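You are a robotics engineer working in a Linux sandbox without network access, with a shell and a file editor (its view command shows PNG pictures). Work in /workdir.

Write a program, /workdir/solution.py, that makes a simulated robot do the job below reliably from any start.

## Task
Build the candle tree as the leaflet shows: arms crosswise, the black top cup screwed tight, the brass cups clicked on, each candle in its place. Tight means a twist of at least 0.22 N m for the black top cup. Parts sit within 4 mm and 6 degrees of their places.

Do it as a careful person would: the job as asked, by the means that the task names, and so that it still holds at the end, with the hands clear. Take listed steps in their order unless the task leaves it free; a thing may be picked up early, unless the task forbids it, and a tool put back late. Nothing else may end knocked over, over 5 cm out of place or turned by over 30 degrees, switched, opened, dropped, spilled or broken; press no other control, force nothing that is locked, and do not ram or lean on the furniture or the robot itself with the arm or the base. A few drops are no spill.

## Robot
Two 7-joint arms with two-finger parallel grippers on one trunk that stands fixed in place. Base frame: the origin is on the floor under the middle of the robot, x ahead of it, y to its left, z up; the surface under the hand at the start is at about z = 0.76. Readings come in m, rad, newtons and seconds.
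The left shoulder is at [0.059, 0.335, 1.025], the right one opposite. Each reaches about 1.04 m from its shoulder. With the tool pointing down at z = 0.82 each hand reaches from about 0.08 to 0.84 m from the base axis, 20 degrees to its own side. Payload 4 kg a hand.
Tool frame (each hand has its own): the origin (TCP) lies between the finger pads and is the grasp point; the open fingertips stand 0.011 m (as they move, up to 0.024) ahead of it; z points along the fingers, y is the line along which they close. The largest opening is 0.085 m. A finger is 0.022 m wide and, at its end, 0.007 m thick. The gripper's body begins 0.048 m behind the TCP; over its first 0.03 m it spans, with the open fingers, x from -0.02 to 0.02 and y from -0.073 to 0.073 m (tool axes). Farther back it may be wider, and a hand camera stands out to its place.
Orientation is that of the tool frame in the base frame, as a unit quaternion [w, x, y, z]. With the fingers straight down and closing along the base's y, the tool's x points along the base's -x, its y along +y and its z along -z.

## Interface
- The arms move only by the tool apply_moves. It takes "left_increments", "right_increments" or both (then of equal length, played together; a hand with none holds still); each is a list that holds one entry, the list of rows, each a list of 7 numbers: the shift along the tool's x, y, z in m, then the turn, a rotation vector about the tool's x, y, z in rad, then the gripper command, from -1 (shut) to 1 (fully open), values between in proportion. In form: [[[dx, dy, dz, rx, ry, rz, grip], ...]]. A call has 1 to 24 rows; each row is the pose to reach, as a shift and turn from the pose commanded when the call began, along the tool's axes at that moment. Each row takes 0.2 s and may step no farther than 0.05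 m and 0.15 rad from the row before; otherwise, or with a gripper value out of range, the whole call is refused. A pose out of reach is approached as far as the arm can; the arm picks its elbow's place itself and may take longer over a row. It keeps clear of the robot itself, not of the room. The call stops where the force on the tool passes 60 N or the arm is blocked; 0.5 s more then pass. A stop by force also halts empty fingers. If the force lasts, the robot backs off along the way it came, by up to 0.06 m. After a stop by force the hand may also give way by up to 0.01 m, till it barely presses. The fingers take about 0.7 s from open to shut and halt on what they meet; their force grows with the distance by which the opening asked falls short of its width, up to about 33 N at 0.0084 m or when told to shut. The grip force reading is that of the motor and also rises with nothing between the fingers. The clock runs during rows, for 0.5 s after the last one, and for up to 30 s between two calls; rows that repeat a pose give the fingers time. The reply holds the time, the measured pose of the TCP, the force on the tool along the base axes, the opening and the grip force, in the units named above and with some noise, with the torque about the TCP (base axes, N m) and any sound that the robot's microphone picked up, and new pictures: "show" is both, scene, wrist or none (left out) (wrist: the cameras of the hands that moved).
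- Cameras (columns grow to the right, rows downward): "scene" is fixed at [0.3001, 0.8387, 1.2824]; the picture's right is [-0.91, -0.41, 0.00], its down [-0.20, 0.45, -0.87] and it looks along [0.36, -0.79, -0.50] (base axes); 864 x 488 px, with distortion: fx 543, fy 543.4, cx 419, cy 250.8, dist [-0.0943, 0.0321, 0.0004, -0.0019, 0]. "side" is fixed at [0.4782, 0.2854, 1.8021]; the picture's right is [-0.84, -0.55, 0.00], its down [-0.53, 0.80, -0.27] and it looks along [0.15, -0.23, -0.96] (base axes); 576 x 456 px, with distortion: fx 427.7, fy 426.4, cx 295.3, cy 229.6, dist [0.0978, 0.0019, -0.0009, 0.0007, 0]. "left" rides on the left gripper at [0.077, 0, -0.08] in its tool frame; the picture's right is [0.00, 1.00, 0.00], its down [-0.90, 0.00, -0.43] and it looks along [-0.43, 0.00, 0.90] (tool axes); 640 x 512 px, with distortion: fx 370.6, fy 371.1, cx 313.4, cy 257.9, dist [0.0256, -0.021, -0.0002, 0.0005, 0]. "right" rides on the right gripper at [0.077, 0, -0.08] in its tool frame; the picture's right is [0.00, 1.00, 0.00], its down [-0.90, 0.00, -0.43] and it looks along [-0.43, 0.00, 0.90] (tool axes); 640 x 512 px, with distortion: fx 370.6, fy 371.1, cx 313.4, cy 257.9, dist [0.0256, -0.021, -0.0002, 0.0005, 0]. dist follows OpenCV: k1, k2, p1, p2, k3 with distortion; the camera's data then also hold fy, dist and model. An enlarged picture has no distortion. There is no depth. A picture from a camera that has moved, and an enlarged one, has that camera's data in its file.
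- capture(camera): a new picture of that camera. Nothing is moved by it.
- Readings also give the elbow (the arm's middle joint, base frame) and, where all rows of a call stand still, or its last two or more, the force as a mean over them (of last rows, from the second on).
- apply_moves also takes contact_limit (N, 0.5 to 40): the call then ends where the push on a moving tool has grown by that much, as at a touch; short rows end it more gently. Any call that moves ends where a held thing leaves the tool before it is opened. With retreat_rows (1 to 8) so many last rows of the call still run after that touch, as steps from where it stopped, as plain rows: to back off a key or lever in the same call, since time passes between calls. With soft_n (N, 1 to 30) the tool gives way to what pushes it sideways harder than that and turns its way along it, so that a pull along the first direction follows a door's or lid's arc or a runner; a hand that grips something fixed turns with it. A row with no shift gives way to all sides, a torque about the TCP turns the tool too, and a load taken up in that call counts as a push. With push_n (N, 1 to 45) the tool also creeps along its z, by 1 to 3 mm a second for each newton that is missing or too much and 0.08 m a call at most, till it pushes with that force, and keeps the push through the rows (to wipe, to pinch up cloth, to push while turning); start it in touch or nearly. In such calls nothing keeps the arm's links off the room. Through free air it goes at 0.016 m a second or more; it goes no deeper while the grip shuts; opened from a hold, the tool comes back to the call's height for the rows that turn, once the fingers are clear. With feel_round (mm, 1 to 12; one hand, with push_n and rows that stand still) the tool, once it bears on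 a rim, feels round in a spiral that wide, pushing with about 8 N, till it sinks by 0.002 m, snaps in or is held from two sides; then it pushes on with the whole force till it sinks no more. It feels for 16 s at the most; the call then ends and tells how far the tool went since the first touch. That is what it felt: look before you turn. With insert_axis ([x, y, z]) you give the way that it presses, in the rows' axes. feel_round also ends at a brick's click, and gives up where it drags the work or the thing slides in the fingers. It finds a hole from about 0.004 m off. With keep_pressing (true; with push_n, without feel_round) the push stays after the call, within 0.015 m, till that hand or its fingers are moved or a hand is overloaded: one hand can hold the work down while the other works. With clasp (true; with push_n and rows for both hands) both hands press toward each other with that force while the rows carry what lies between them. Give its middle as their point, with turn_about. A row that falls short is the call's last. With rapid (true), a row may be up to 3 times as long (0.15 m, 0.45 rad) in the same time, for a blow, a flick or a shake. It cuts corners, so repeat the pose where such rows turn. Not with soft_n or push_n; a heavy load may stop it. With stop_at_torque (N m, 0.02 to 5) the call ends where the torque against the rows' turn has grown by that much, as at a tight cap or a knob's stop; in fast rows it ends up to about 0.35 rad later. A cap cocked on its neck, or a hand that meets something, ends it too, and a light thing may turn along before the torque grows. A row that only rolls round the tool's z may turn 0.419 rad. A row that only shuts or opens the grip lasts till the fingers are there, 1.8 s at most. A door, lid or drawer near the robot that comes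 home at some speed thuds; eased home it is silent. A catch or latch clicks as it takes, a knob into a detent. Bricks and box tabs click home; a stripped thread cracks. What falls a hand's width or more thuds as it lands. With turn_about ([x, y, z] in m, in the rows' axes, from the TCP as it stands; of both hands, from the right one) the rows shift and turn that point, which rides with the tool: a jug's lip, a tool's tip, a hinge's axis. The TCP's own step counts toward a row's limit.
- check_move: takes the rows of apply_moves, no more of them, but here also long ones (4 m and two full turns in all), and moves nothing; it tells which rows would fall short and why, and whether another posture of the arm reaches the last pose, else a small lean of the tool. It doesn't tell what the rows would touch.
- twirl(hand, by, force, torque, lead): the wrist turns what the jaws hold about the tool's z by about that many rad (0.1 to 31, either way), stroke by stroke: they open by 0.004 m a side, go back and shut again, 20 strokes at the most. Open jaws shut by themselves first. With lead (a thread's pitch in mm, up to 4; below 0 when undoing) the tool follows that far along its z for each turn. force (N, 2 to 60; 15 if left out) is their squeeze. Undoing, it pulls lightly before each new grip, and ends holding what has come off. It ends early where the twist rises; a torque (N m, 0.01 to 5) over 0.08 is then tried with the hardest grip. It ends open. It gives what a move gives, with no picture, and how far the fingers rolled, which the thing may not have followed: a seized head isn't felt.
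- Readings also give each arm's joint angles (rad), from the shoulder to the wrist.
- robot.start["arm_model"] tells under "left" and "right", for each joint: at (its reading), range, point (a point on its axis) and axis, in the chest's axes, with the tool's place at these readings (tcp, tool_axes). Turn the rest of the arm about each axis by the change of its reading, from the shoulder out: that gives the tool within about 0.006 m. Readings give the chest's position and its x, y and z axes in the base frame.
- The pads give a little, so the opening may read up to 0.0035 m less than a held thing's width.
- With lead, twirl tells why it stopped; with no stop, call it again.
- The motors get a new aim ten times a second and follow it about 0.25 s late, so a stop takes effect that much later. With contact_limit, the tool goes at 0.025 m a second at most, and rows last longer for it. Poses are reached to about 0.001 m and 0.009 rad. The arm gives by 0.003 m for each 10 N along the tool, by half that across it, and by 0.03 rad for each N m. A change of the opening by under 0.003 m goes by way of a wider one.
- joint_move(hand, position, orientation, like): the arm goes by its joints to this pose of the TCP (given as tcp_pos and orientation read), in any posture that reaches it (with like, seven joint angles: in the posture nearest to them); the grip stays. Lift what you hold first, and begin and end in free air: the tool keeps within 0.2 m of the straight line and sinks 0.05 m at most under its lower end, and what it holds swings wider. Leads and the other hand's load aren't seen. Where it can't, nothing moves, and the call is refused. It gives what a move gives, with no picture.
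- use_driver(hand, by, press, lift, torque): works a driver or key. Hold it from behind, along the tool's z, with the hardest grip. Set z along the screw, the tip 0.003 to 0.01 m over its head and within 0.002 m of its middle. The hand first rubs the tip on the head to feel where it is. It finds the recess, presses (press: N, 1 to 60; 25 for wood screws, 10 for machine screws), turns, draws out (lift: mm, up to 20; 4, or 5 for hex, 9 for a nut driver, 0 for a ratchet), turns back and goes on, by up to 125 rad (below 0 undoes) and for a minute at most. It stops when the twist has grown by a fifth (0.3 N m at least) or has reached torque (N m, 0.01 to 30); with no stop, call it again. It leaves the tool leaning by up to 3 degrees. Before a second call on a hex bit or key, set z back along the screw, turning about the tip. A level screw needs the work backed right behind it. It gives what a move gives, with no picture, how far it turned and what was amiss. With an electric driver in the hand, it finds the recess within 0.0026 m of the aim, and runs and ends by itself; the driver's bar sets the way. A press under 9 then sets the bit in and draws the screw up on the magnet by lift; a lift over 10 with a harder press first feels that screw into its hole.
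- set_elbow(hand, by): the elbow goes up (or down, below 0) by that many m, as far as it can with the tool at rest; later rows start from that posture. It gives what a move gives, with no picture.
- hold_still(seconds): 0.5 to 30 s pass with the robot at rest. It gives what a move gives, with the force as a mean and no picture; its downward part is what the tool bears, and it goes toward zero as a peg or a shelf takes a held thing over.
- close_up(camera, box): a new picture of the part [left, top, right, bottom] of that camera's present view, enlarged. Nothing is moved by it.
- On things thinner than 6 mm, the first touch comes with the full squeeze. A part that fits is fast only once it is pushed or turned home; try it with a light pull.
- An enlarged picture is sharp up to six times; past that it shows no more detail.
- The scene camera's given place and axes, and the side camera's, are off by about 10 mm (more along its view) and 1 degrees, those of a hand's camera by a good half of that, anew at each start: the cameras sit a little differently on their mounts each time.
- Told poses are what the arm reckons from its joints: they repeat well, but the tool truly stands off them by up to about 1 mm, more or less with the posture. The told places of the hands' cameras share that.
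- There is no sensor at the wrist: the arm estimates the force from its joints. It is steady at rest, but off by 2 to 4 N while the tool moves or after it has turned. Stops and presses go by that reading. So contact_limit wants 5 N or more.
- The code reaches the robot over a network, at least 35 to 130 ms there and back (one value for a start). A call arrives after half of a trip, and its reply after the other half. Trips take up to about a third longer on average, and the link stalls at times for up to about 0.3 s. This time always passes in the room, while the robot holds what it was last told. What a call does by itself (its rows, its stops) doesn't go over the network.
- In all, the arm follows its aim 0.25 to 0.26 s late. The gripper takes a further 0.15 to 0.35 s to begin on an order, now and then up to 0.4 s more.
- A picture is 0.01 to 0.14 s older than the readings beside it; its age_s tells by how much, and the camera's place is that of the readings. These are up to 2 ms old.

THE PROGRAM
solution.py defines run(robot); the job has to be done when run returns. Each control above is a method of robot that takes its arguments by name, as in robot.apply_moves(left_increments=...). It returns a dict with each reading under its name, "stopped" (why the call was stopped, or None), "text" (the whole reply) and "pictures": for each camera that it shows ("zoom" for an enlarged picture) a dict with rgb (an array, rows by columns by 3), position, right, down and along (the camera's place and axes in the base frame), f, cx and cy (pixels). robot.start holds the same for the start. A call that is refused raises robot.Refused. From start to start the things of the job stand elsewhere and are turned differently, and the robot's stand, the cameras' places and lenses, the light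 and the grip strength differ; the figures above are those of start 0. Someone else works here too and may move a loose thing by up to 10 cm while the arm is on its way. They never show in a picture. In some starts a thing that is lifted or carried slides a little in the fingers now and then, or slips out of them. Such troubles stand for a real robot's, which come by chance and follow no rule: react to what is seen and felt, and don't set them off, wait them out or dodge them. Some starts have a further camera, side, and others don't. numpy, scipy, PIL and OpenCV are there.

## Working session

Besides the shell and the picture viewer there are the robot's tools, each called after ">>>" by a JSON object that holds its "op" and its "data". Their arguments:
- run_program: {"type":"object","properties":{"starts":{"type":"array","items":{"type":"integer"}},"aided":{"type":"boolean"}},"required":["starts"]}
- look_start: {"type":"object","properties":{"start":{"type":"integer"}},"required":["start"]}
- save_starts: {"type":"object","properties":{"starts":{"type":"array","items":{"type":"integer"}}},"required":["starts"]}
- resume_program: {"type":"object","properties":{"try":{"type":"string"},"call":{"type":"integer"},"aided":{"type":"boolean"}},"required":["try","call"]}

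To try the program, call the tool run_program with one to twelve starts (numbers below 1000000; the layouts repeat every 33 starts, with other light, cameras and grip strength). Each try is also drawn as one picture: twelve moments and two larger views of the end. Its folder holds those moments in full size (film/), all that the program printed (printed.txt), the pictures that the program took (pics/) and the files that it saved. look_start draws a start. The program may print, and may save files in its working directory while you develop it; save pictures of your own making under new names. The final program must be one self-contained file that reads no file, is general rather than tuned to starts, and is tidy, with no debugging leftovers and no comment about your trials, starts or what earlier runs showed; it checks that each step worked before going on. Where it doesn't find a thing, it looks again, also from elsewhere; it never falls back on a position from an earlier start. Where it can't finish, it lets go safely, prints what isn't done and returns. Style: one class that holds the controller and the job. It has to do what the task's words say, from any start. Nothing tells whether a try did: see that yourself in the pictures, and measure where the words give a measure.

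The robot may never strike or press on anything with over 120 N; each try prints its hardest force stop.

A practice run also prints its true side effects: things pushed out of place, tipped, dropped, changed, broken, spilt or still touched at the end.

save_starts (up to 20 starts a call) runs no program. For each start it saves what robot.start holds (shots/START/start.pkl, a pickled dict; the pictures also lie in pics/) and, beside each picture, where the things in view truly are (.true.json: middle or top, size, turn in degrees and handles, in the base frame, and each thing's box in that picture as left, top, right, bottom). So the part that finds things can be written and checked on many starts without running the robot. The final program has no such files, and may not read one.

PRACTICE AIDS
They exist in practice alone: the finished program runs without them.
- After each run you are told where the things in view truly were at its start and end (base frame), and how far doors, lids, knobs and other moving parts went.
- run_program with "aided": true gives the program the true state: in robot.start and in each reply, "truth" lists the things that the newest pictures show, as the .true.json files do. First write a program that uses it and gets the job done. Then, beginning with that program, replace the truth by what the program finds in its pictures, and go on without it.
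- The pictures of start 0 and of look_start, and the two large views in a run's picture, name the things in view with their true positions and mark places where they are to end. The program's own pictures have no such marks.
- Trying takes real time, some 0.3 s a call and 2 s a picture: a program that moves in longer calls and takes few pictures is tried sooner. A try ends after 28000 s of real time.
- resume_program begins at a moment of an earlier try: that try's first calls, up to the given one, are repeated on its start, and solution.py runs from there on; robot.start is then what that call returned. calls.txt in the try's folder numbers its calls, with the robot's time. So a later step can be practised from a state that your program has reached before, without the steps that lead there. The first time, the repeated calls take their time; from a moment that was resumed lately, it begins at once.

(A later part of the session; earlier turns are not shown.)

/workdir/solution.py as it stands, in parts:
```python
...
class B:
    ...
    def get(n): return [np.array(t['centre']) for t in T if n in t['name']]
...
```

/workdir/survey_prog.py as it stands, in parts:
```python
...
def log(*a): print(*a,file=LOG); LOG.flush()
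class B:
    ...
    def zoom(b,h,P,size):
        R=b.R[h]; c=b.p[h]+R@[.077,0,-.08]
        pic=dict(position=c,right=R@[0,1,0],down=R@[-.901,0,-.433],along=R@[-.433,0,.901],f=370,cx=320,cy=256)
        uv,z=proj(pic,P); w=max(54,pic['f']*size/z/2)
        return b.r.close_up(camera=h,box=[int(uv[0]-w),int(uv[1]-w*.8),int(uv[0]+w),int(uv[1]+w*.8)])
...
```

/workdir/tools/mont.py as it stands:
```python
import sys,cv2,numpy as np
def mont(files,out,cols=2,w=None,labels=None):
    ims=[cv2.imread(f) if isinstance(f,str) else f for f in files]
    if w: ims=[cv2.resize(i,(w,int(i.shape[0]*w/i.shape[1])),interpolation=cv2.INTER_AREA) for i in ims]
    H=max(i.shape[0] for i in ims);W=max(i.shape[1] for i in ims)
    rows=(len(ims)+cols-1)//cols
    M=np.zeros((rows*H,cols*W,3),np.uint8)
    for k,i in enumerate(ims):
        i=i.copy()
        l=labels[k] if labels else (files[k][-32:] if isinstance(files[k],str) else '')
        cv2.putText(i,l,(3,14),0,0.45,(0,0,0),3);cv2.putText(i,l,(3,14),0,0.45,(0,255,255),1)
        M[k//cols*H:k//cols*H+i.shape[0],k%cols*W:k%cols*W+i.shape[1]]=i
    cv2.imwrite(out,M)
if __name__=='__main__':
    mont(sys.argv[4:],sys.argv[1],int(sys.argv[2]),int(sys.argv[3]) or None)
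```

```bash
cd /workdir; grep -c reach runs/019*/log.txt; ls runs/019_start15/pics/*.png | xargs -n1 basename | tr '\n' ' '; python3 tools/mont.py v/a.png 8 245 runs/019_start15/pics/*zoom.png
```

```text
runs/019_start15/log.txt:4
runs/019_start19/log.txt:5
runs/019_start28/log.txt:6
runs/019_start29/log.txt:2
000_left.png 000_right.png 000_scene.png 000_side.png 004_zoom.png 006_zoom.png 009_zoom.png 011_zoom.png 013_zoom.png 019_zoom.png 021_zoom.png 024_zoom.png 026_zoom.png 028_zoom.png 031_zoom.png 036_left.png 036_right.png 038_left.png 038_right.png 039_left.png 039_right.png 040_left.png 040_right.png 042_left.png 042_right.png 043_left.png 043_right.png 047_zoom.png 049_zoom.png 051_zoom.png 054_zoom.png 056_zoom.png 060_zoom.png 062_zoom.png 065_zoom.png 067_zoom.png 069_zoom.png 072_zoom.png 074_zoom.png 077_zoom.png 079_zoom.png 081_zoom.png 086_zoom.png 089_zoom.png 091_zoom.png 093_zoom.png 095_zoom.png 099_zoom.png 101_zoom.png 104_zoom.png 106_zoom.png 108_zoom.png 110_zoom.png 113_zoom.png 115_zoom.png 117_zoom.png 119_zoom.png 121_zoom.png 124_zoom.png 
```

View /workdir/v/a.png

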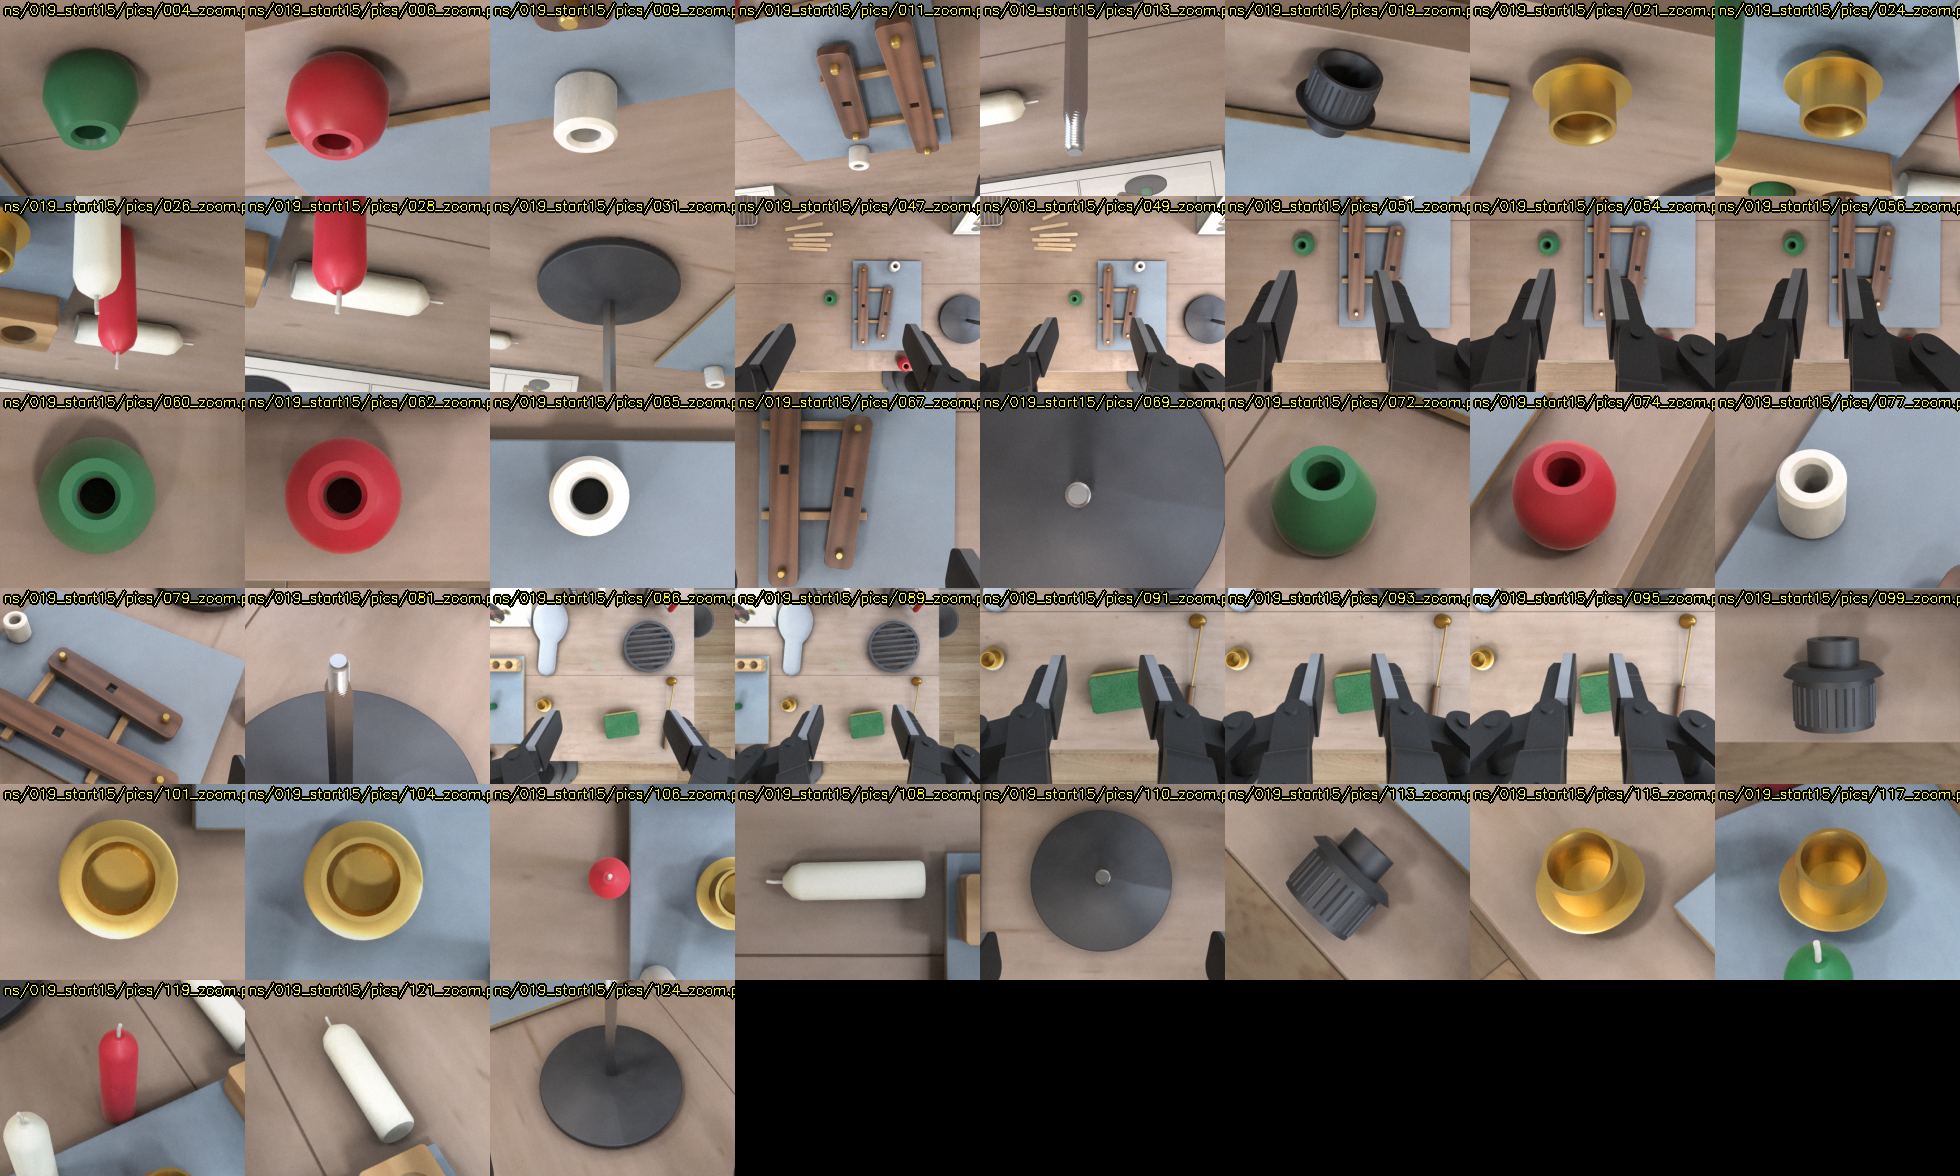

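```bash
cd /workdir && ln -sfn ../runs/019_start28 sv/28 && ln -sfn ../runs/019_start29 sv/29 && mkdir -p src && python3 - <<'E'
import cv2,json,numpy as np,glob,pickle
from scipy.optimize import minimize
# pixel-centre convention: compare a zoom with the plain picture from the same pose
for s,a,b in ((11,'009_left','010_zoom'),(11,'009_left','011_zoom'),(11,'009_right','012_zoom'),(11,'009_right','013_zoom')):
    A=cv2.imread(f'sv/{s}/pics/{a}.png',0).astype('f');B=cv2.GaussianBlur(cv2.imread(f'sv/{s}/pics/{b}.png',0).astype('f'),(0,0),2.5)
    ja=json.load(open(f'sv/{s}/pics/{a}.json'));jb=json.load(open(f'sv/{s}/pics/{b}.json'))
    K=np.array([[ja['f'],0,ja['cx']],[0,ja['fy'],ja['cy']],[0,0,1]]);K2=np.array([[jb['f'],0,jb['cx']],[0,jb['f'],jb['cy']],[0,0,1]])
    mx,my=cv2.initUndistortRectifyMap(K,np.array(ja['dist']),None,K2,(640,512),cv2.CV_32F)
    f=lambda d:-np.corrcoef(cv2.remap(A,mx+np.float32(d[0]),my+np.float32(d[1]),cv2.INTER_CUBIC).ravel(),B.ravel())[0,1]
    r=minimize(f,[0,0],method='Nelder-Mead',options=dict(initial_simplex=[[0,0],[.5,0],[0,.5]]));print(r.x,r.fun)
from scipy.spatial.transform import Rotation as Rot
M=[];T=[]
for s in range(33):
    d=pickle.load(open(f'shots/{s}/start.pkl','rb'))
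    for h in('left','right'):
        p=d['pictures'][h];q=d[h+'_orientation'];R=Rot.from_quat([*q[1:],q[0]]).as_matrix()
        M.append(R.T@np.array([p['right'],p['down'],p['along']]).T);T.append(R.T@(np.array(p['position'])-d[h+'_tcp_pos']))
print(np.mean(M,0),np.std(M,0).max(),np.mean(T,0),np.std(T,0),q,p.keys())
E
```

```text
[-0.21850939 -0.20101674] -0.9981514600171403
[-0.2439517  -0.16019847] -0.9968472197168899
[-0.22896569 -0.34212253] -0.9950598159587922
[-0.37617442 -0.2911066 ] -0.9927890587532011
[[-1.41060119e-04 -9.02673189e-01 -4.30307817e-01]
 [ 1.00000105e+00 -2.31719536e-04  1.56398267e-04]
 [-2.34249834e-04 -4.30306239e-01  9.02672790e-01]] 0.0011375757745937028 [ 0.07692016  0.0001426  -0.0789984 ] [0.00063107 0.00053558 0.00030021] [0.001, 0.001, 1.0, 0.0] dict_keys(['position', 'right', 'down', 'along', 'f', 'cx', 'cy', 'fy', 'dist', 'model', 'age_s', 'rgb'])
```

```bash
cd /workdir && python3 - <<'E'
import cv2,json,numpy as np,glob,pickle,re
np.set_printoptions(precision=2,suppress=True,linewidth=200)
from scipy.spatial.transform import Rotation as Rot
M=np.array([[0,-.90267,-.43031],[1,0,0],[0,-.43031,.90267]])
for s in (0,1,2,11):
    d=pickle.load(open(f'shots/{s}/start.pkl','rb'))
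    for h in('left','right'):
        p=d['pictures'][h];q=d[h+'_orientation'];R=Rot.from_quat([*q[1:],q[0]]).as_matrix()
        C=np.array([p['right'],p['down'],p['along']]).T
        print(s,h,1e3*R.T@(np.array(p['position'])-d[h+'_tcp_pos']),1e3*Rot.from_matrix(R.T@C@M.T).as_rotvec(),end=' | ')
        P=[eval(re.search(r' p (\[.*?\])',l)[1]) for l in open(f'sv/{s}/log.txt') if l.startswith('both '+h[0])]
        for f,t in list(zip(sorted(glob.glob(f'sv/{s}/pics/*_{h}.json'))[1:],P))[::2]:
            p=json.load(open(f));C=np.array([p['right'],p['down'],p['along']]).T
            print(1e3*M@C.T@(np.array(p['position'])-t),end='')
        print()
E
```

```text
0 left [ 76.44   0.15 -79.05] [-0.31 -1.42  0.29] | [ 77.32  -0.02 -78.67][ 77.32  -0.08 -78.71][ 77.63  -0.2  -78.63]
0 right [ 76.4   0.4 -79.2] [-1.52 -2.08  1.6 ] | [ 77.5   -0.57 -78.89][ 77.15  -0.55 -78.65][ 77.32  -0.92 -78.7 ]
1 left [ 76.54   0.71 -79.25] [-0.39 -0.39 -0.28] | [ 76.64  -0.85 -78.93][ 76.67  -1.31 -78.86][ 76.89  -1.25 -78.91]
1 right [ 77.44   0.9  -78.96] [-0.7  -0.35  1.05] | [ 76.31  -0.82 -78.85][ 76.37  -0.63 -79.06][ 76.25  -0.78 -79.21]
2 left [ 76.44   0.6  -79.15] [ 0.07 -0.17  0.14] | [ 77.14  -0.51 -79.33][ 76.98  -0.75 -79.22][ 77.    -0.62 -79.15]
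2 right [ 77.     0.85 -78.7 ] [ 0.21 -0.65  1.79] | [ 76.78  -0.67 -79.05][ 76.95  -0.8  -78.98][ 76.55  -0.96 -78.97]
11 left [ 77.5   0.9 -79.2] [ 1.69 -1.01 -0.72] | [ 76.49  -0.29 -79.29][ 76.25  -0.58 -79.31][ 76.27  -0.11 -78.98]
11 right [ 77.14  -0.05 -78.95] [ 1.32 -0.22 -2.01] | [ 76.26  -0.03 -79.13][ 76.1   -0.09 -79.36][ 76.07  -0.03 -79.79]
```

```bash
cd /workdir && cat > src/a_geom.py <<'E'
"""Builds the candle tree of the leaflet with two arms and their hand cameras."""
from types import SimpleNamespace as Record

import cv2
import numpy as np
from scipy.spatial.transform import Rotation

UP = np.array([0.0, 0.0, 1.0])
MM = 0.001
TABLE = 0.76


# ---------------------------------------------------------------------------------------------
# Poses (4 x 4 matrices)
# ---------------------------------------------------------------------------------------------

def norm(vectors):
    return np.linalg.norm(vectors, axis=-1)


def unit(vectors):
    return vectors / (norm(vectors)[..., None] + 1e-12)


def turn(vector):
    return Rotation.from_rotvec(np.array(vector, float)).as_matrix()


def turn_of(matrix):
    return Rotation.from_matrix(matrix[..., :3, :3]).as_rotvec()


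def pose_of(position=(0, 0, 0), axes=np.eye(3)):
    pose = np.eye(4)
    pose[:3, :3], pose[:3, 3] = axes, position
    return pose


def inverse(pose):
    return np.linalg.inv(pose)


def placed(pose, points):
    return np.asarray(points) @ pose[:3, :3].T + pose[:3, 3]


def shifted(pose, shift):
    return pose_of(shift) @ pose


def turned(pose, vector, about):
    axes = turn(vector)
    return pose_of(about - axes @ about, axes) @ pose


def spin(angle):
    return pose_of(axes=turn(UP * angle))


def heading(vector):
    return np.arctan2(vector[..., 1], vector[..., 0])


def wrapped(angle, period=2 * np.pi):
    return (angle + period / 2) % period - period / 2


def lean(pose):
    return np.arccos(np.clip(pose[2, 2], -1, 1))


def swing(start, end):
    """The shortest turn that takes one direction to another."""
    axis = np.cross(start, end)
    return unit(axis) * np.arctan2(norm(axis), start @ end)


# ---------------------------------------------------------------------------------------------
# Shapes
# ---------------------------------------------------------------------------------------------

def solid(profile, creases=(), core=(0, 0), at=(0, 0), facets=16, spacing=2.5, hollow=False):
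    """A profile of (radius, height) in mm, swept round a rectangle, as samples of its edges."""
    profile = np.array(profile, float)
    angles = (np.arange(4)[:, None] + np.linspace(0, 1, facets + 1)).ravel() * np.pi / 2
    hubs = np.repeat([(1, 1), (-1, 1), (-1, -1), (1, -1)], facets + 1, 0) * core + at
    if not any(core):
        angles = np.arange(4 * facets) * np.pi / 2 / facets
        hubs = hubs[:len(angles)]
    spokes = np.stack([np.cos(angles), np.sin(angles), 0 * angles], 1)
    mesh = (np.pad(hubs, ((0, 0), (0, 1)))[:, None] + spokes[:, None] * profile[:, :1]
            + UP * profile[:, 1:])
    slopes = unit(np.diff(profile, axis=0))
    faces = unit(spokes + np.roll(spokes, -1, 0))[:, None] * slopes[:, 1:] - UP * slopes[:, :1]
    edges = []
    for k in range(len(mesh)):
        for j in range(len(slopes)):
            if j and slopes[j - 1, 0] * slopes[j, 1] > slopes[j - 1, 1] * slopes[j, 0]:
                edges.append((mesh[k - 1, j], mesh[k, j], *faces[k - 1, j - 1:j + 1], j in creases))
            if slopes[j, 1] > 0.1:
                edges.append((mesh[k, j], mesh[k, j + 1], faces[k - 1, j], faces[k, j], False))
    samples = []
    for start, end, one, other, crease in edges:
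        length = norm(end - start)
        count = int(np.ceil(length / spacing))
        samples += [[*(start + (end - start) * (i + 0.5) / count) * MM, *(end - start) / length,
                     *one, *other, crease, length / count] for i in range(count)]
    section = np.zeros((600, 300), np.uint8)
    if not hollow:
        mirrored = np.where(profile == [0, np.nan], -1, profile)
        cv2.fillPoly(section, [np.int32(np.round((mirrored + [0, 1]) * 4))], 1)
    return Record(edges=np.array(samples), core=np.array(core) * MM, at=np.array(at) * MM,
                  section=cv2.erode(section, np.ones((3, 3))) > 0)


def within(solids, points):
    """Which of the points, given in the shape's own frame, lie in its material."""
    found = np.zeros(points.shape[:-1], bool)
    level = np.clip(points[..., 2] * 4000 + 4.5, 0, 599).astype(int)
    for body in solids:
        radius = norm(np.maximum(np.abs(points[..., :2] - body.at) - body.core, 0))
        found |= body.section[level, np.minimum(radius * 4000 + 0.5, 299).astype(int)]
    return found


def shape(*solids, **facts):
    edges = np.vstack([body.edges for body in solids])
    height = edges[:, 2].max()
    return Record(solids=solids, edges=edges, height=height, middle=UP * height / 2,
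                  reach=norm(edges[:, :3] - UP * height / 2).max(), **facts)


def outline(form, pose, eye):
    """Visible edge points of a shape, their outward normals, lengths and which are silhouette."""
    eye = placed(inverse(pose), eye)
    edges = form.edges
    rays = unit(eye - edges[:, :3])
    front = (rays[:, None] * edges[:, 6:12].reshape(-1, 2, 3)).sum(2) > 0
    rim = front[:, 0] != front[:, 1]
    keep = np.flatnonzero(rim | front.all(1) & (edges[:, 12] > 0))
    steps = np.geomspace(0.8 * MM, 50 * MM, 20)[:, None]
    keep = keep[~within(form.solids, edges[keep, None, :3] + rays[keep, None] * steps).any(1)]
    edges = edges[keep]
    normals = unit(np.cross(edges[:, 3:6], rays[keep]))
    normals *= np.sign((normals * (edges[:, 6:9] + edges[:, 9:12])).sum(1) + 1e-9)[:, None]
    lengths = edges[:, 13] * norm(np.cross(edges[:, 3:6], rays[keep]))
    return placed(pose, edges[:, :3]), normals @ pose[:3, :3].T, lengths, rim[keep]
E
cat > tools/dev0.py <<'E'
# offline helpers for the shape / finger calibration
import sys,json,glob,pickle,time,os; sys.path[:0]=['/workdir/src','/workdir/tools']
from a_geom import *
from mont import mont
np.set_printoptions(precision=2,suppress=True,linewidth=200)
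MOUNT=pose_of([.0769,0,-.079],np.array([[0,-.90267,-.43031],[1,0,0],[0,-.43031,.90267]]))
def load(f):
    j=json.load(open(f[:-3]+'json')); im=cv2.imread(f)[...,::-1].copy()
    K=np.array([[j['f'],0,j['cx']-.5],[0,j.get('fy',j['f']),j['cy']-.5],[0,0,1]])
    if 'dist' in j: im=cv2.remap(im,*cv2.initUndistortRectifyMap(K,np.array(j['dist']),None,K,im.shape[1::-1],cv2.CV_32F),cv2.INTER_CUBIC,borderMode=cv2.BORDER_REPLICATE)
    C=Rotation.from_matrix(np.array([j['right'],j['down'],j['along']]).T).as_matrix()
    L=[cv2.GaussianBlur(im.astype('f'),(0,0),.6)]
    for _ in range(4): L.append(cv2.pyrDown(L[-1]))
    told=pose_of(j['position'],C)
    return Record(levels=L,lens=K,pose=told,told=told,tool=told@inverse(MOUNT),file=f)
def project(v,P):
    c=(P-v.pose[:3,3])@v.pose[:3,:3]@v.lens.T
    return c[...,:2]/np.maximum(c[...,2:],1e-3)
def peaks(v,P,N,reach):
    px=np.median((P-v.pose[:3,3])@v.pose[:3,2])/v.lens[0,0]
    reach=max(reach,2.5*px); lev=int(np.clip(np.log2(reach/px/7),0,4)); step=px*2**lev*.7
    n=int(np.ceil(reach/step))+2; s=np.arange(-n,n+1)*step
    uv=project(v,P[:,None]+N[:,None]*s[:,None])
    ok=((uv>1)&(uv<[638,510])).all((1,2))
    c=cv2.remap(v.levels[lev],(uv/2**lev).astype('f'),None,cv2.INTER_LINEAR)
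    g=norm(c[:,2:]-c[:,:-2]); a,b,d=g[:,:-2],g[:,1:-1],g[:,2:]
    top=(b>a)&(b>=d)&ok[:,None]
    off=s[2:-2]+step*np.clip((d-a)/(2*(2*b-a-d)+1e-6),-.5,.5)
    st=np.where(top,b/(norm(c[:,2:-2])+60),0)
    return off,st,px
def choose(off,st,exp,sig):
    sc=np.minimum(st,.25)**.7*np.exp(-.5*((off-exp[:,None])/sig)**2); k=sc.argmax(1); i=np.arange(len(k))
    return off[i,k]-exp,st[i,k]
def truth(s):
    T={}
    for f in sorted(glob.glob(f'/workdir/shots/{s%33}/pics/*.true.json')):
        for t in json.load(open(f))['things']: T.setdefault((t['name'],tuple(t['centre'])),t)
    return [T[k] for k in sorted(T)]
def draw(v,Ps,scale=1,im=None):
    im=cv2.resize(np.uint8(np.clip(v.levels[0],0,255))[...,::-1],None,fx=scale,fy=scale,interpolation=cv2.INTER_CUBIC) if im is None else im
    for P in Ps:
        for u in (project(v,P)+.5)*scale-.5:
            if np.abs(u).max()<9000: cv2.circle(im,(int(u[0]*16),int(u[1]*16)),16,(255,0,255),-1,cv2.LINE_AA,4)
    return im
E
cat > tools/ba.py <<'E'
from dev0 import *
# profile templates: strings are parameters
TPL={
'green':("[(bi,ch),(bc,0),(r0,0),(r1,z1),(r2,z2),(r3,z3),(r4,30),(bc,30),(bi,30-ch),(bi,ch)]",(6,7,8),dict(bi=6.2,bc=8,ch=2,r0=18,r1=20,z1=2,r2=20,z2=12,r3=16.8,z3=21,r4=12)),
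'red':("[(bi,ch),(bc,0),(r0,0),(r1,z1),(r2,z2),(r2,36-z2),(r1,36-z1),(r0,36),(bc,36),(bi,36-ch),(bi,ch)]",(7,8,9),dict(bi=6.2,bc=8,ch=2,r0=11,r1=16.5,z1=6,r2=19.5,z2=13)),
'white':("[(bi,ch),(bc,0),(r0,0),(r1,z1),(r1,26-z1),(r0,26),(bc,26),(bi,26-ch),(bi,ch)]",(6,7),dict(bi=6.2,bc=8,ch=2,r0=11.5,r1=13,z1=1.5)),
'brass':("[(0,0),(8.5,0),(8.5,9.5),(rd-2,zd-2),(rd,zd),(rc,zd-.5),(rc,30),(bc,30),(bi,30-ch),(bi,12),(0,12)]",(4,6,7),dict(rd=21,zd=13,rc=13.2,bc=11.6,bi=10.5,ch=3)),
'black':("[(0,0),(rs,0),(rs,zs),(ru,zs),(rd,zd),(rc,zd),(rc,zr),(rt,zr),(rt,30),(bc,30),(bi,30-ch),(bi,12),(0,12)]",(4,8,9),dict(rs=8.5,zs=10,ru=15,rd=17.5,zd=13,rc=14,zr=28,rt=13.3,bc=11.6,bi=10.5,ch=3)),
'candle':("[(0,0),(r0,0),(r1,z1),(r2,z2),(r3,z3),(r4,z4),(0,z4)]",(),dict(r0=9,r1=10,z1=1.5,r2=10,z2=66,r3=7.5,z3=72,r4=2,z4=76)),
'base':("[(0,0),(r0,0),(r0,z1),(r1,z2),(12,22),(0,22)]",(),dict(r0=70,z1=8,r1=68,z2=10,h=3.85,zt=124,tip=2.9)),
'arm':("[(0,0),(rr,0),(rr,10),(0,10)]",(2,),dict(rr=7,w=14,e=14,sr=3.3,st=2.5,sz=16.5,hh=4.25)),
}
def build(k,p,L=0):
    prof=eval(TPL[k][0],dict(p)); cr=TPL[k][1]
    if k=='base': return shape(solid(prof,facets=24),solid([(0,24),(.1,24),(.1,p['zt']),(0,p['zt'])],core=(p['h']-.1,)*2,facets=1,spacing=2.57),solid([(0,125),(3.3,125),(p['tip'],142),(0,142)],(2,),facets=6,spacing=30))
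    if k=='arm':
        stud=[(0,10),(p['sr'],10),(p['sr'],p['sz']),(p['st'],18),(0,18)]
        return shape(solid(prof,cr,core=(L+p['e']-p['rr'],p['w']-p['rr']),facets=5,spacing=4.3),*[solid(stud[1:],(2,),at=(x,0),facets=5,spacing=9) for x in(-L,L)],solid([(1,10),(0,10),(0,0)],(1,),core=(p['hh'],)*2,facets=1,hollow=True,spacing=1.9))
    return shape(solid(prof,cr))
def kind(n):
    for a,k in (('taper','candle'),('green bead','green'),('red bead','red'),('white bead','white'),('brass','brass'),('black','black'),('base','base'),('arm','arm')):
        if a in n: return k
if __name__=='__main__':
  par={k:dict(v[2]) for k,v in TPL.items()}
  views=[];parts=[]
  for s in (28,29,19,15):
    d=f'runs/019_start{s}/pics/'; Z=sorted(glob.glob(d+'*zoom.png')); assert len(Z)==43
    hs='l'*5+'r'*6+'-'*5+'l'*10+'-'*5+'r'*12
    for f,h in list(zip(Z,hs))+[(f,h[0]) for h in('left','right') for f in sorted(glob.glob(d+f'*{h}.png'))[1:]]:
        if h!='-': v=load(f); v.s=s; v.cam=(s,h); v.own=np.zeros(6); views.append(v)
    for t in truth(s):
        k=kind(t['name']); L={'l':98,'s':60}.get(t['name'][0],0) if k=='arm' else 0
        R=turn(UP*np.radians(t['yaw']))
        if t['tilt']>1:
            if k in('arm','green'): continue
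            R=None
        parts.append(Record(s=s,k=k,L=L,c=np.array(t['centre']),R=R,t=t))
  mounts={v.cam:np.zeros(6) for v in views}
  def setp(v): x=mounts[v.cam]+v.own; v.pose=v.told@pose_of(x[:3],turn(x[3:]))
  forms={(p.k,p.L):None for p in parts}; forms={k:build(k[0],par[k[0]],k[1]) for k in forms}
  for p in parts:
    if p.R is not None: p.pose=pose_of(p.c-UP*p.t['size'][2]/2,p.R)
  # coarse camera start: 2-D shift that best explains the survey edges
  for cam in mounts:
    V=[v for v in views if v.cam==cam and 'zoom' not in v.file]; S=0
    for v in V:
        g=norm(np.concatenate([cv2.Sobel(v.levels[0],-1,1,0),cv2.Sobel(v.levels[0],-1,0,1)],2)); g=cv2.GaussianBlur(np.minimum(g,150),(0,0),1.2)
        uv=np.vstack([project(v,outline(forms[p.k,p.L],p.pose,v.pose[:3,3])[0]) for p in parts if p.s==cam[0] and p.R is not None])[::3]
        uv=uv[((uv>22)&(uv<[618,340])).all(1)].round().astype(int); r=np.arange(-20,21)
        S=S+g[uv[:,1,None,None]+r[:,None],uv[:,0,None,None]+r].sum(0)
    j,i=np.unravel_index(S.argmax(),S.shape); mounts[cam][:2]=-np.array([i-20,j-20])/370*.4*.7; mounts[cam][3:5]=np.array([j-20,20-i])/370*.3
  for v in views: setp(v)
  def rows(p,v,reach,form=None):
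    form=form or forms[p.k,p.L]
    uv=project(v,p.c); m=form.reach*v.lens[0,0]/.3
    if (uv<-m).any() or (uv>np.array([640,512])+m).any(): return
    P,N,Ln,rim=outline(form,p.pose,v.pose[:3,3]); off,st,px=peaks(v,P,N,reach); sig=max(reach/2,px)
    r,s=choose(off,st,0*Ln,sig); c=(P-v.pose[:3,3])@v.pose[:3,:3]
    w=np.minimum(s/.1,1)*(s>.02)*Ln/(1+(r/(sig*.5))**2)**2/(px**2+.00025**2)*.3*((c[:,1]/c[:,2]<.15)|(np.abs(c[:,0]/c[:,2])<.25))
    return P,N,r,w
  for it,reach in enumerate([.005,.004,.004,.003,.003,.002,.003,.003,.002,.002,.0015,.0015,.001,.001,.001,.0007,.0007,.0005,.0005,.0005]):
    if it==6:
      for p in parts:
        if p.R is None:
            best=[]
            for a in range(0,360,5):
                R=turn(UP*np.radians(a))@turn([0,np.radians(p.t['tilt']),0]); p.pose=pose_of(p.c-R[:,2]*p.t['size'][2]/2,R)
                best.append((sum(x[3].sum() for x in (rows(p,v,.002) for v in views if v.s==p.s) if x),p.pose))
            p.pose=max(best,key=lambda b:b[0])[1]; p.R=1
    act=[p for p in parts if p.R is not None]
    idx={};n=0
    for key in list(mounts)+[v.file for v in views]+[id(p) for p in act]: idx[key]=np.arange(n,n+6); n+=6
    for k in par: idx[k]=np.arange(n,n+len(par[k])); n+=len(par[k])
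    H=np.zeros((n,n));b=np.zeros(n)
    def prior(i,x,sig): H[i,i]+=1/np.array(sig)**2; b[i]-=x/np.array(sig)**2
    for c in mounts: prior(idx[c],mounts[c],[.006]*3+[.01]*3)
    for v in views: prior(idx[v.file],v.own,[.0003]*3+[.0007]*3)
    for p in act:
        prior(idx[id(p)],np.r_[placed(p.pose,UP*p.t['size'][2]/2)-p.c,swing(UP,p.pose[:3,2])*(p.t['tilt']<1)],[.0003,.0003,.0003 if p.t['tilt'] else .0001]+[.002 if p.t['tilt']<1 else .1]*2+[.05])
    from scipy.spatial import cKDTree
    D={}
    for k in par: prior(idx[k],np.array([par[k][a]-TPL[k][2][a] for a in par[k]])*.01,[.1 if it>=8 else 1e-4]*len(par[k]))
    for (k,L),f in forms.items():
        D[k,L]=np.zeros((len(f.edges),3,len(par[k])))
        if it>=8:
          for i,a in enumerate(par[k]):
            for e in (1e-4,-1e-4):
                g=build(k,{**par[k],a:par[k][a]+e},L)
                if len(g.edges)==len(f.edges): D[k,L][...,i]=(g.edges[:,:3]-f.edges[:,:3])/e; break
        f.tree=cKDTree(f.edges[:,:3])
    tot=[0,0]
    for p in act:
      for v in views:
        x=rows(p,v,reach) if v.s==p.s else None
        if not x: continue
        P,N,r,w=x; C=v.pose[:3,:3]
        Jc=-np.c_[N@C,np.cross(P-v.pose[:3,3],N)@C]
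        e=forms[p.k,p.L].tree.query(placed(inverse(p.pose),P))[1]
        J=np.c_[Jc,Jc,N,np.cross(P-p.c,N),np.einsum('ni,nik->nk',N@p.pose[:3,:3],D[p.k,p.L][e])]
        i=np.r_[idx[v.cam],idx[v.file],idx[id(p)],idx[p.k]]
        H[np.ix_(i,i)]+=J.T@(J*w[:,None]); b[i]+=J.T@(w*r); tot[0]+=w@r**2; tot[1]+=w.sum()
    x=np.linalg.solve(H,b)
    for c in mounts: mounts[c]+=x[idx[c]]
    for v in views: v.own+=x[idx[v.file]]; setp(v)
    for p in act: d=x[idx[id(p)]]; p.pose=shifted(turned(p.pose,d[3:],p.c),d[:3])
    for k in par:
        for a,d in zip(par[k],x[idx[k]]): par[k][a]+=float(np.clip(d,-.7,.7))
    forms={k:build(k[0],par[k[0]],k[1]) for k in forms}
    print(it,reach,'rms mm %.3f'%(1e3*np.sqrt(tot[0]/tot[1])),'%.3g'%tot[1],flush=True)
  for k in par: print(k,{a:round(x,2) for a,x in par[k].items()})
  for c in mounts: print(c,mounts[c]*1e3)
  print(np.std([v.own for v in views],0)*1e3)
  print([(p.t['yaw'],round(np.degrees(heading(p.pose[:3,0])),1)) for p in parts if p.k=='base'])
  pickle.dump((par,mounts,{v.file:v.pose for v in views},parts),open('ba.pkl','wb'))
  ims=[draw(v,[outline(forms[p.k,p.L],p.pose,v.pose[:3,3])[0] for p in parts if p.s==15]) for v in views if v.s==15 and 'zoom' in v.file]
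  mont([ims[i][50:460,90:550] for i in (0,1,2,3,4,5,6,9,10,19,20,21,22,25,28,30)],'v/a.png',4,None,['']*99)
E
time python3 tools/ba.py
```

```text
Traceback (most recent call last):
  File "/workdir/tools/ba.py", line 27, in <module>
    d=f'runs/019_start{s}/pics/'; Z=sorted(glob.glob(d+'*zoom.png')); assert len(Z)==43
                                                                             ^^^^^^^^^^
AssertionError

real	0m0.506s
user	0m0.544s
sys	0m0.077s
```

```bash
cd /workdir && for s in 28 29 19 15; do ls runs/019_start$s/pics/*zoom.png | wc -l; done; head -c 900 runs/019_start28/calls.txt; grep -c close_up runs/019_start28/calls.txt
```

```text
42
43
41
43
1 3.0 s apply_moves
2 5.1 s apply_moves
3 5.1 s close_up
4 8.1 s apply_moves
5 8.4 s close_up
6 10.6 s apply_moves
7 10.6 s close_up
8 12.4 s apply_moves
9 12.4 s close_up
10 15.0 s apply_moves
11 15.0 s close_up
12 16.4 s apply_moves
13 19.3 s apply_moves
14 23.6 s apply_moves
15 23.6 s close_up
16 27.8 s apply_moves
17 27.9 s close_up
18 29.9 s apply_moves
19 29.9 s close_up
20 31.7 s apply_moves
21 31.7 s close_up
22 33.7 s apply_moves
23 33.7 s close_up
24 35.7 s apply_moves
25 35.7 s close_up
26 37.1 s apply_moves
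27 39.8 s apply_moves
28 43.2 s apply_moves
29 45.7 s apply_moves
30 47.7 s apply_moves
31 49.7 s apply_moves
32 52.2 s apply_moves
33 54.2 s apply_moves
34 56.2 s apply_moves
35 58.8 s apply_moves
36 59.9 s apply_moves
37 60.0 s close_up
38 61.7 s apply_moves
39 61.8 s close_up
40 63.5 s apply_moves
41 63.6 s close_up
42 65.3 s apply_moves
43 65.4 s close_up
44 66.9 s app42
```

```bash
cd /workdir && python3 - <<'E'
s=open('tools/ba.py').read()
s=s.replace("; assert len(Z)==43","").replace("""hs='l'*5+'r'*6+'-'*5+'l'*10+'-'*5+'r'*12""","""F=[i for i,f in enumerate(Z) if json.load(open(f[:-3]+'json'))['f']<420 and json.load(open(f[:-3]+'json'))['position'][2]>1.15]; assert len(F)==4,F
    hs='l'*5+'r'*(F[0]-5)+'-'*5+'l'*(F[2]-F[0]-5)+'-'*5+'r'*12""")
open('tools/ba.py','w').write(s)
E
time python3 tools/ba.py
```

```text
0 0.005 rms mm 0.735 5.35e+10
1 0.004 rms mm 0.507 6.3e+10
2 0.004 rms mm 0.448 7.15e+10
3 0.003 rms mm 0.333 7.05e+10
4 0.003 rms mm 0.314 7.42e+10
5 0.002 rms mm 0.227 6.69e+10
6 0.003 rms mm 0.307 8.09e+10
7 0.003 rms mm 0.299 8.28e+10
8 0.002 rms mm 0.223 7.36e+10
9 0.002 rms mm 0.196 8.1e+10
10 0.0015 rms mm 0.159 7.92e+10
11 0.0015 rms mm 0.150 8.28e+10
12 0.001 rms mm 0.124 8.06e+10
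13 0.001 rms mm 0.116 8.46e+10
14 0.001 rms mm 0.113 8.58e+10
15 0.0007 rms mm 0.107 8.09e+10
16 0.0007 rms mm 0.106 8.1e+10
17 0.0005 rms mm 0.106 7.63e+10
18 0.0005 rms mm 0.106 7.58e+10
19 0.0005 rms mm 0.106 7.54e+10
green {'bi': 6.32, 'bc': 7.84, 'ch': 2.01, 'r0': 18.1, 'r1': 19.49, 'z1': 2.06, 'r2': 20.1, 'z2': 12.22, 'r3': 16.46, 'z3': 20.79, 'r4': 12.0}
red {'bi': 6.31, 'bc': 7.84, 'ch': 2.01, 'r0': 11.02, 'r1': 16.88, 'z1': 5.81, 'r2': 19.44, 'z2': 13.08}
white {'bi': 6.3, 'bc': 7.83, 'ch': 2.01, 'r0': 11.55, 'r1': 13.05, 'z1': 2.04}
brass {'rd': 21.06, 'zd': 11.9, 'rc': 14.02, 'bc': 12.12, 'bi': 10.66, 'ch': 3.1}
black {'rs': 8.96, 'zs': 9.51, 'ru': 15.19, 'rd': 17.51, 'zd': 12.01, 'rc': 14.13, 'zr': 28.06, 'rt': 14.01, 'bc': 12.15, 'bi': 10.58, 'ch': 2.95}
candle {'r0': 8.97, 'r1': 10.2, 'z1': 1.92, 'r2': 10.19, 'z2': 65.85, 'r3': 8.11, 'z3': 71.47, 'r4': 2.42, 'z4': 76.38}
base {'r0': 70.02, 'z1': 9.26, 'r1': 68.6, 'z2': 10.52, 'h': 4.05, 'zt': 124.03, 'tip': 3.05}
arm {'rr': 7.24, 'w': 13.74, 'e': 13.79, 'sr': 2.96, 'st': 2.96, 'sz': 16.45, 'hh': 4.38}
(28, 'l') [-0.27 -3.07 -4.21  2.23 -0.98 -0.21]
(28, 'r') [ 5.56 -1.03  4.2   2.68 -8.49 -1.72]
(29, 'l') [ -1.2    0.2    0.45  -6.13 -12.43   3.9 ]
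(29, 'r') [-1.78 -1.01  5.51 11.66 -4.38 -0.49]
(19, 'l') [ 3.09  3.71 -2.18 -0.54  5.28 -1.27]
(19, 'r') [ 1.74 -1.26  0.01 -3.57 -0.51  7.24]
(15, 'l') [ 4.65  1.36  3.76  3.09  1.97 -2.25]
(15, 'r') [-2.05  3.47 -2.42 -1.01 -2.66  4.25]
[0.2  0.23 0.07 0.44 0.38 0.09]
[(78.0, np.float64(77.4)), (59.0, np.float64(59.5)), (-88.0, np.float64(-86.8)), (-35.0, np.float64(-34.9))]
real	1m12.826s
user	1m3.759s
sys	0m1.764s
```

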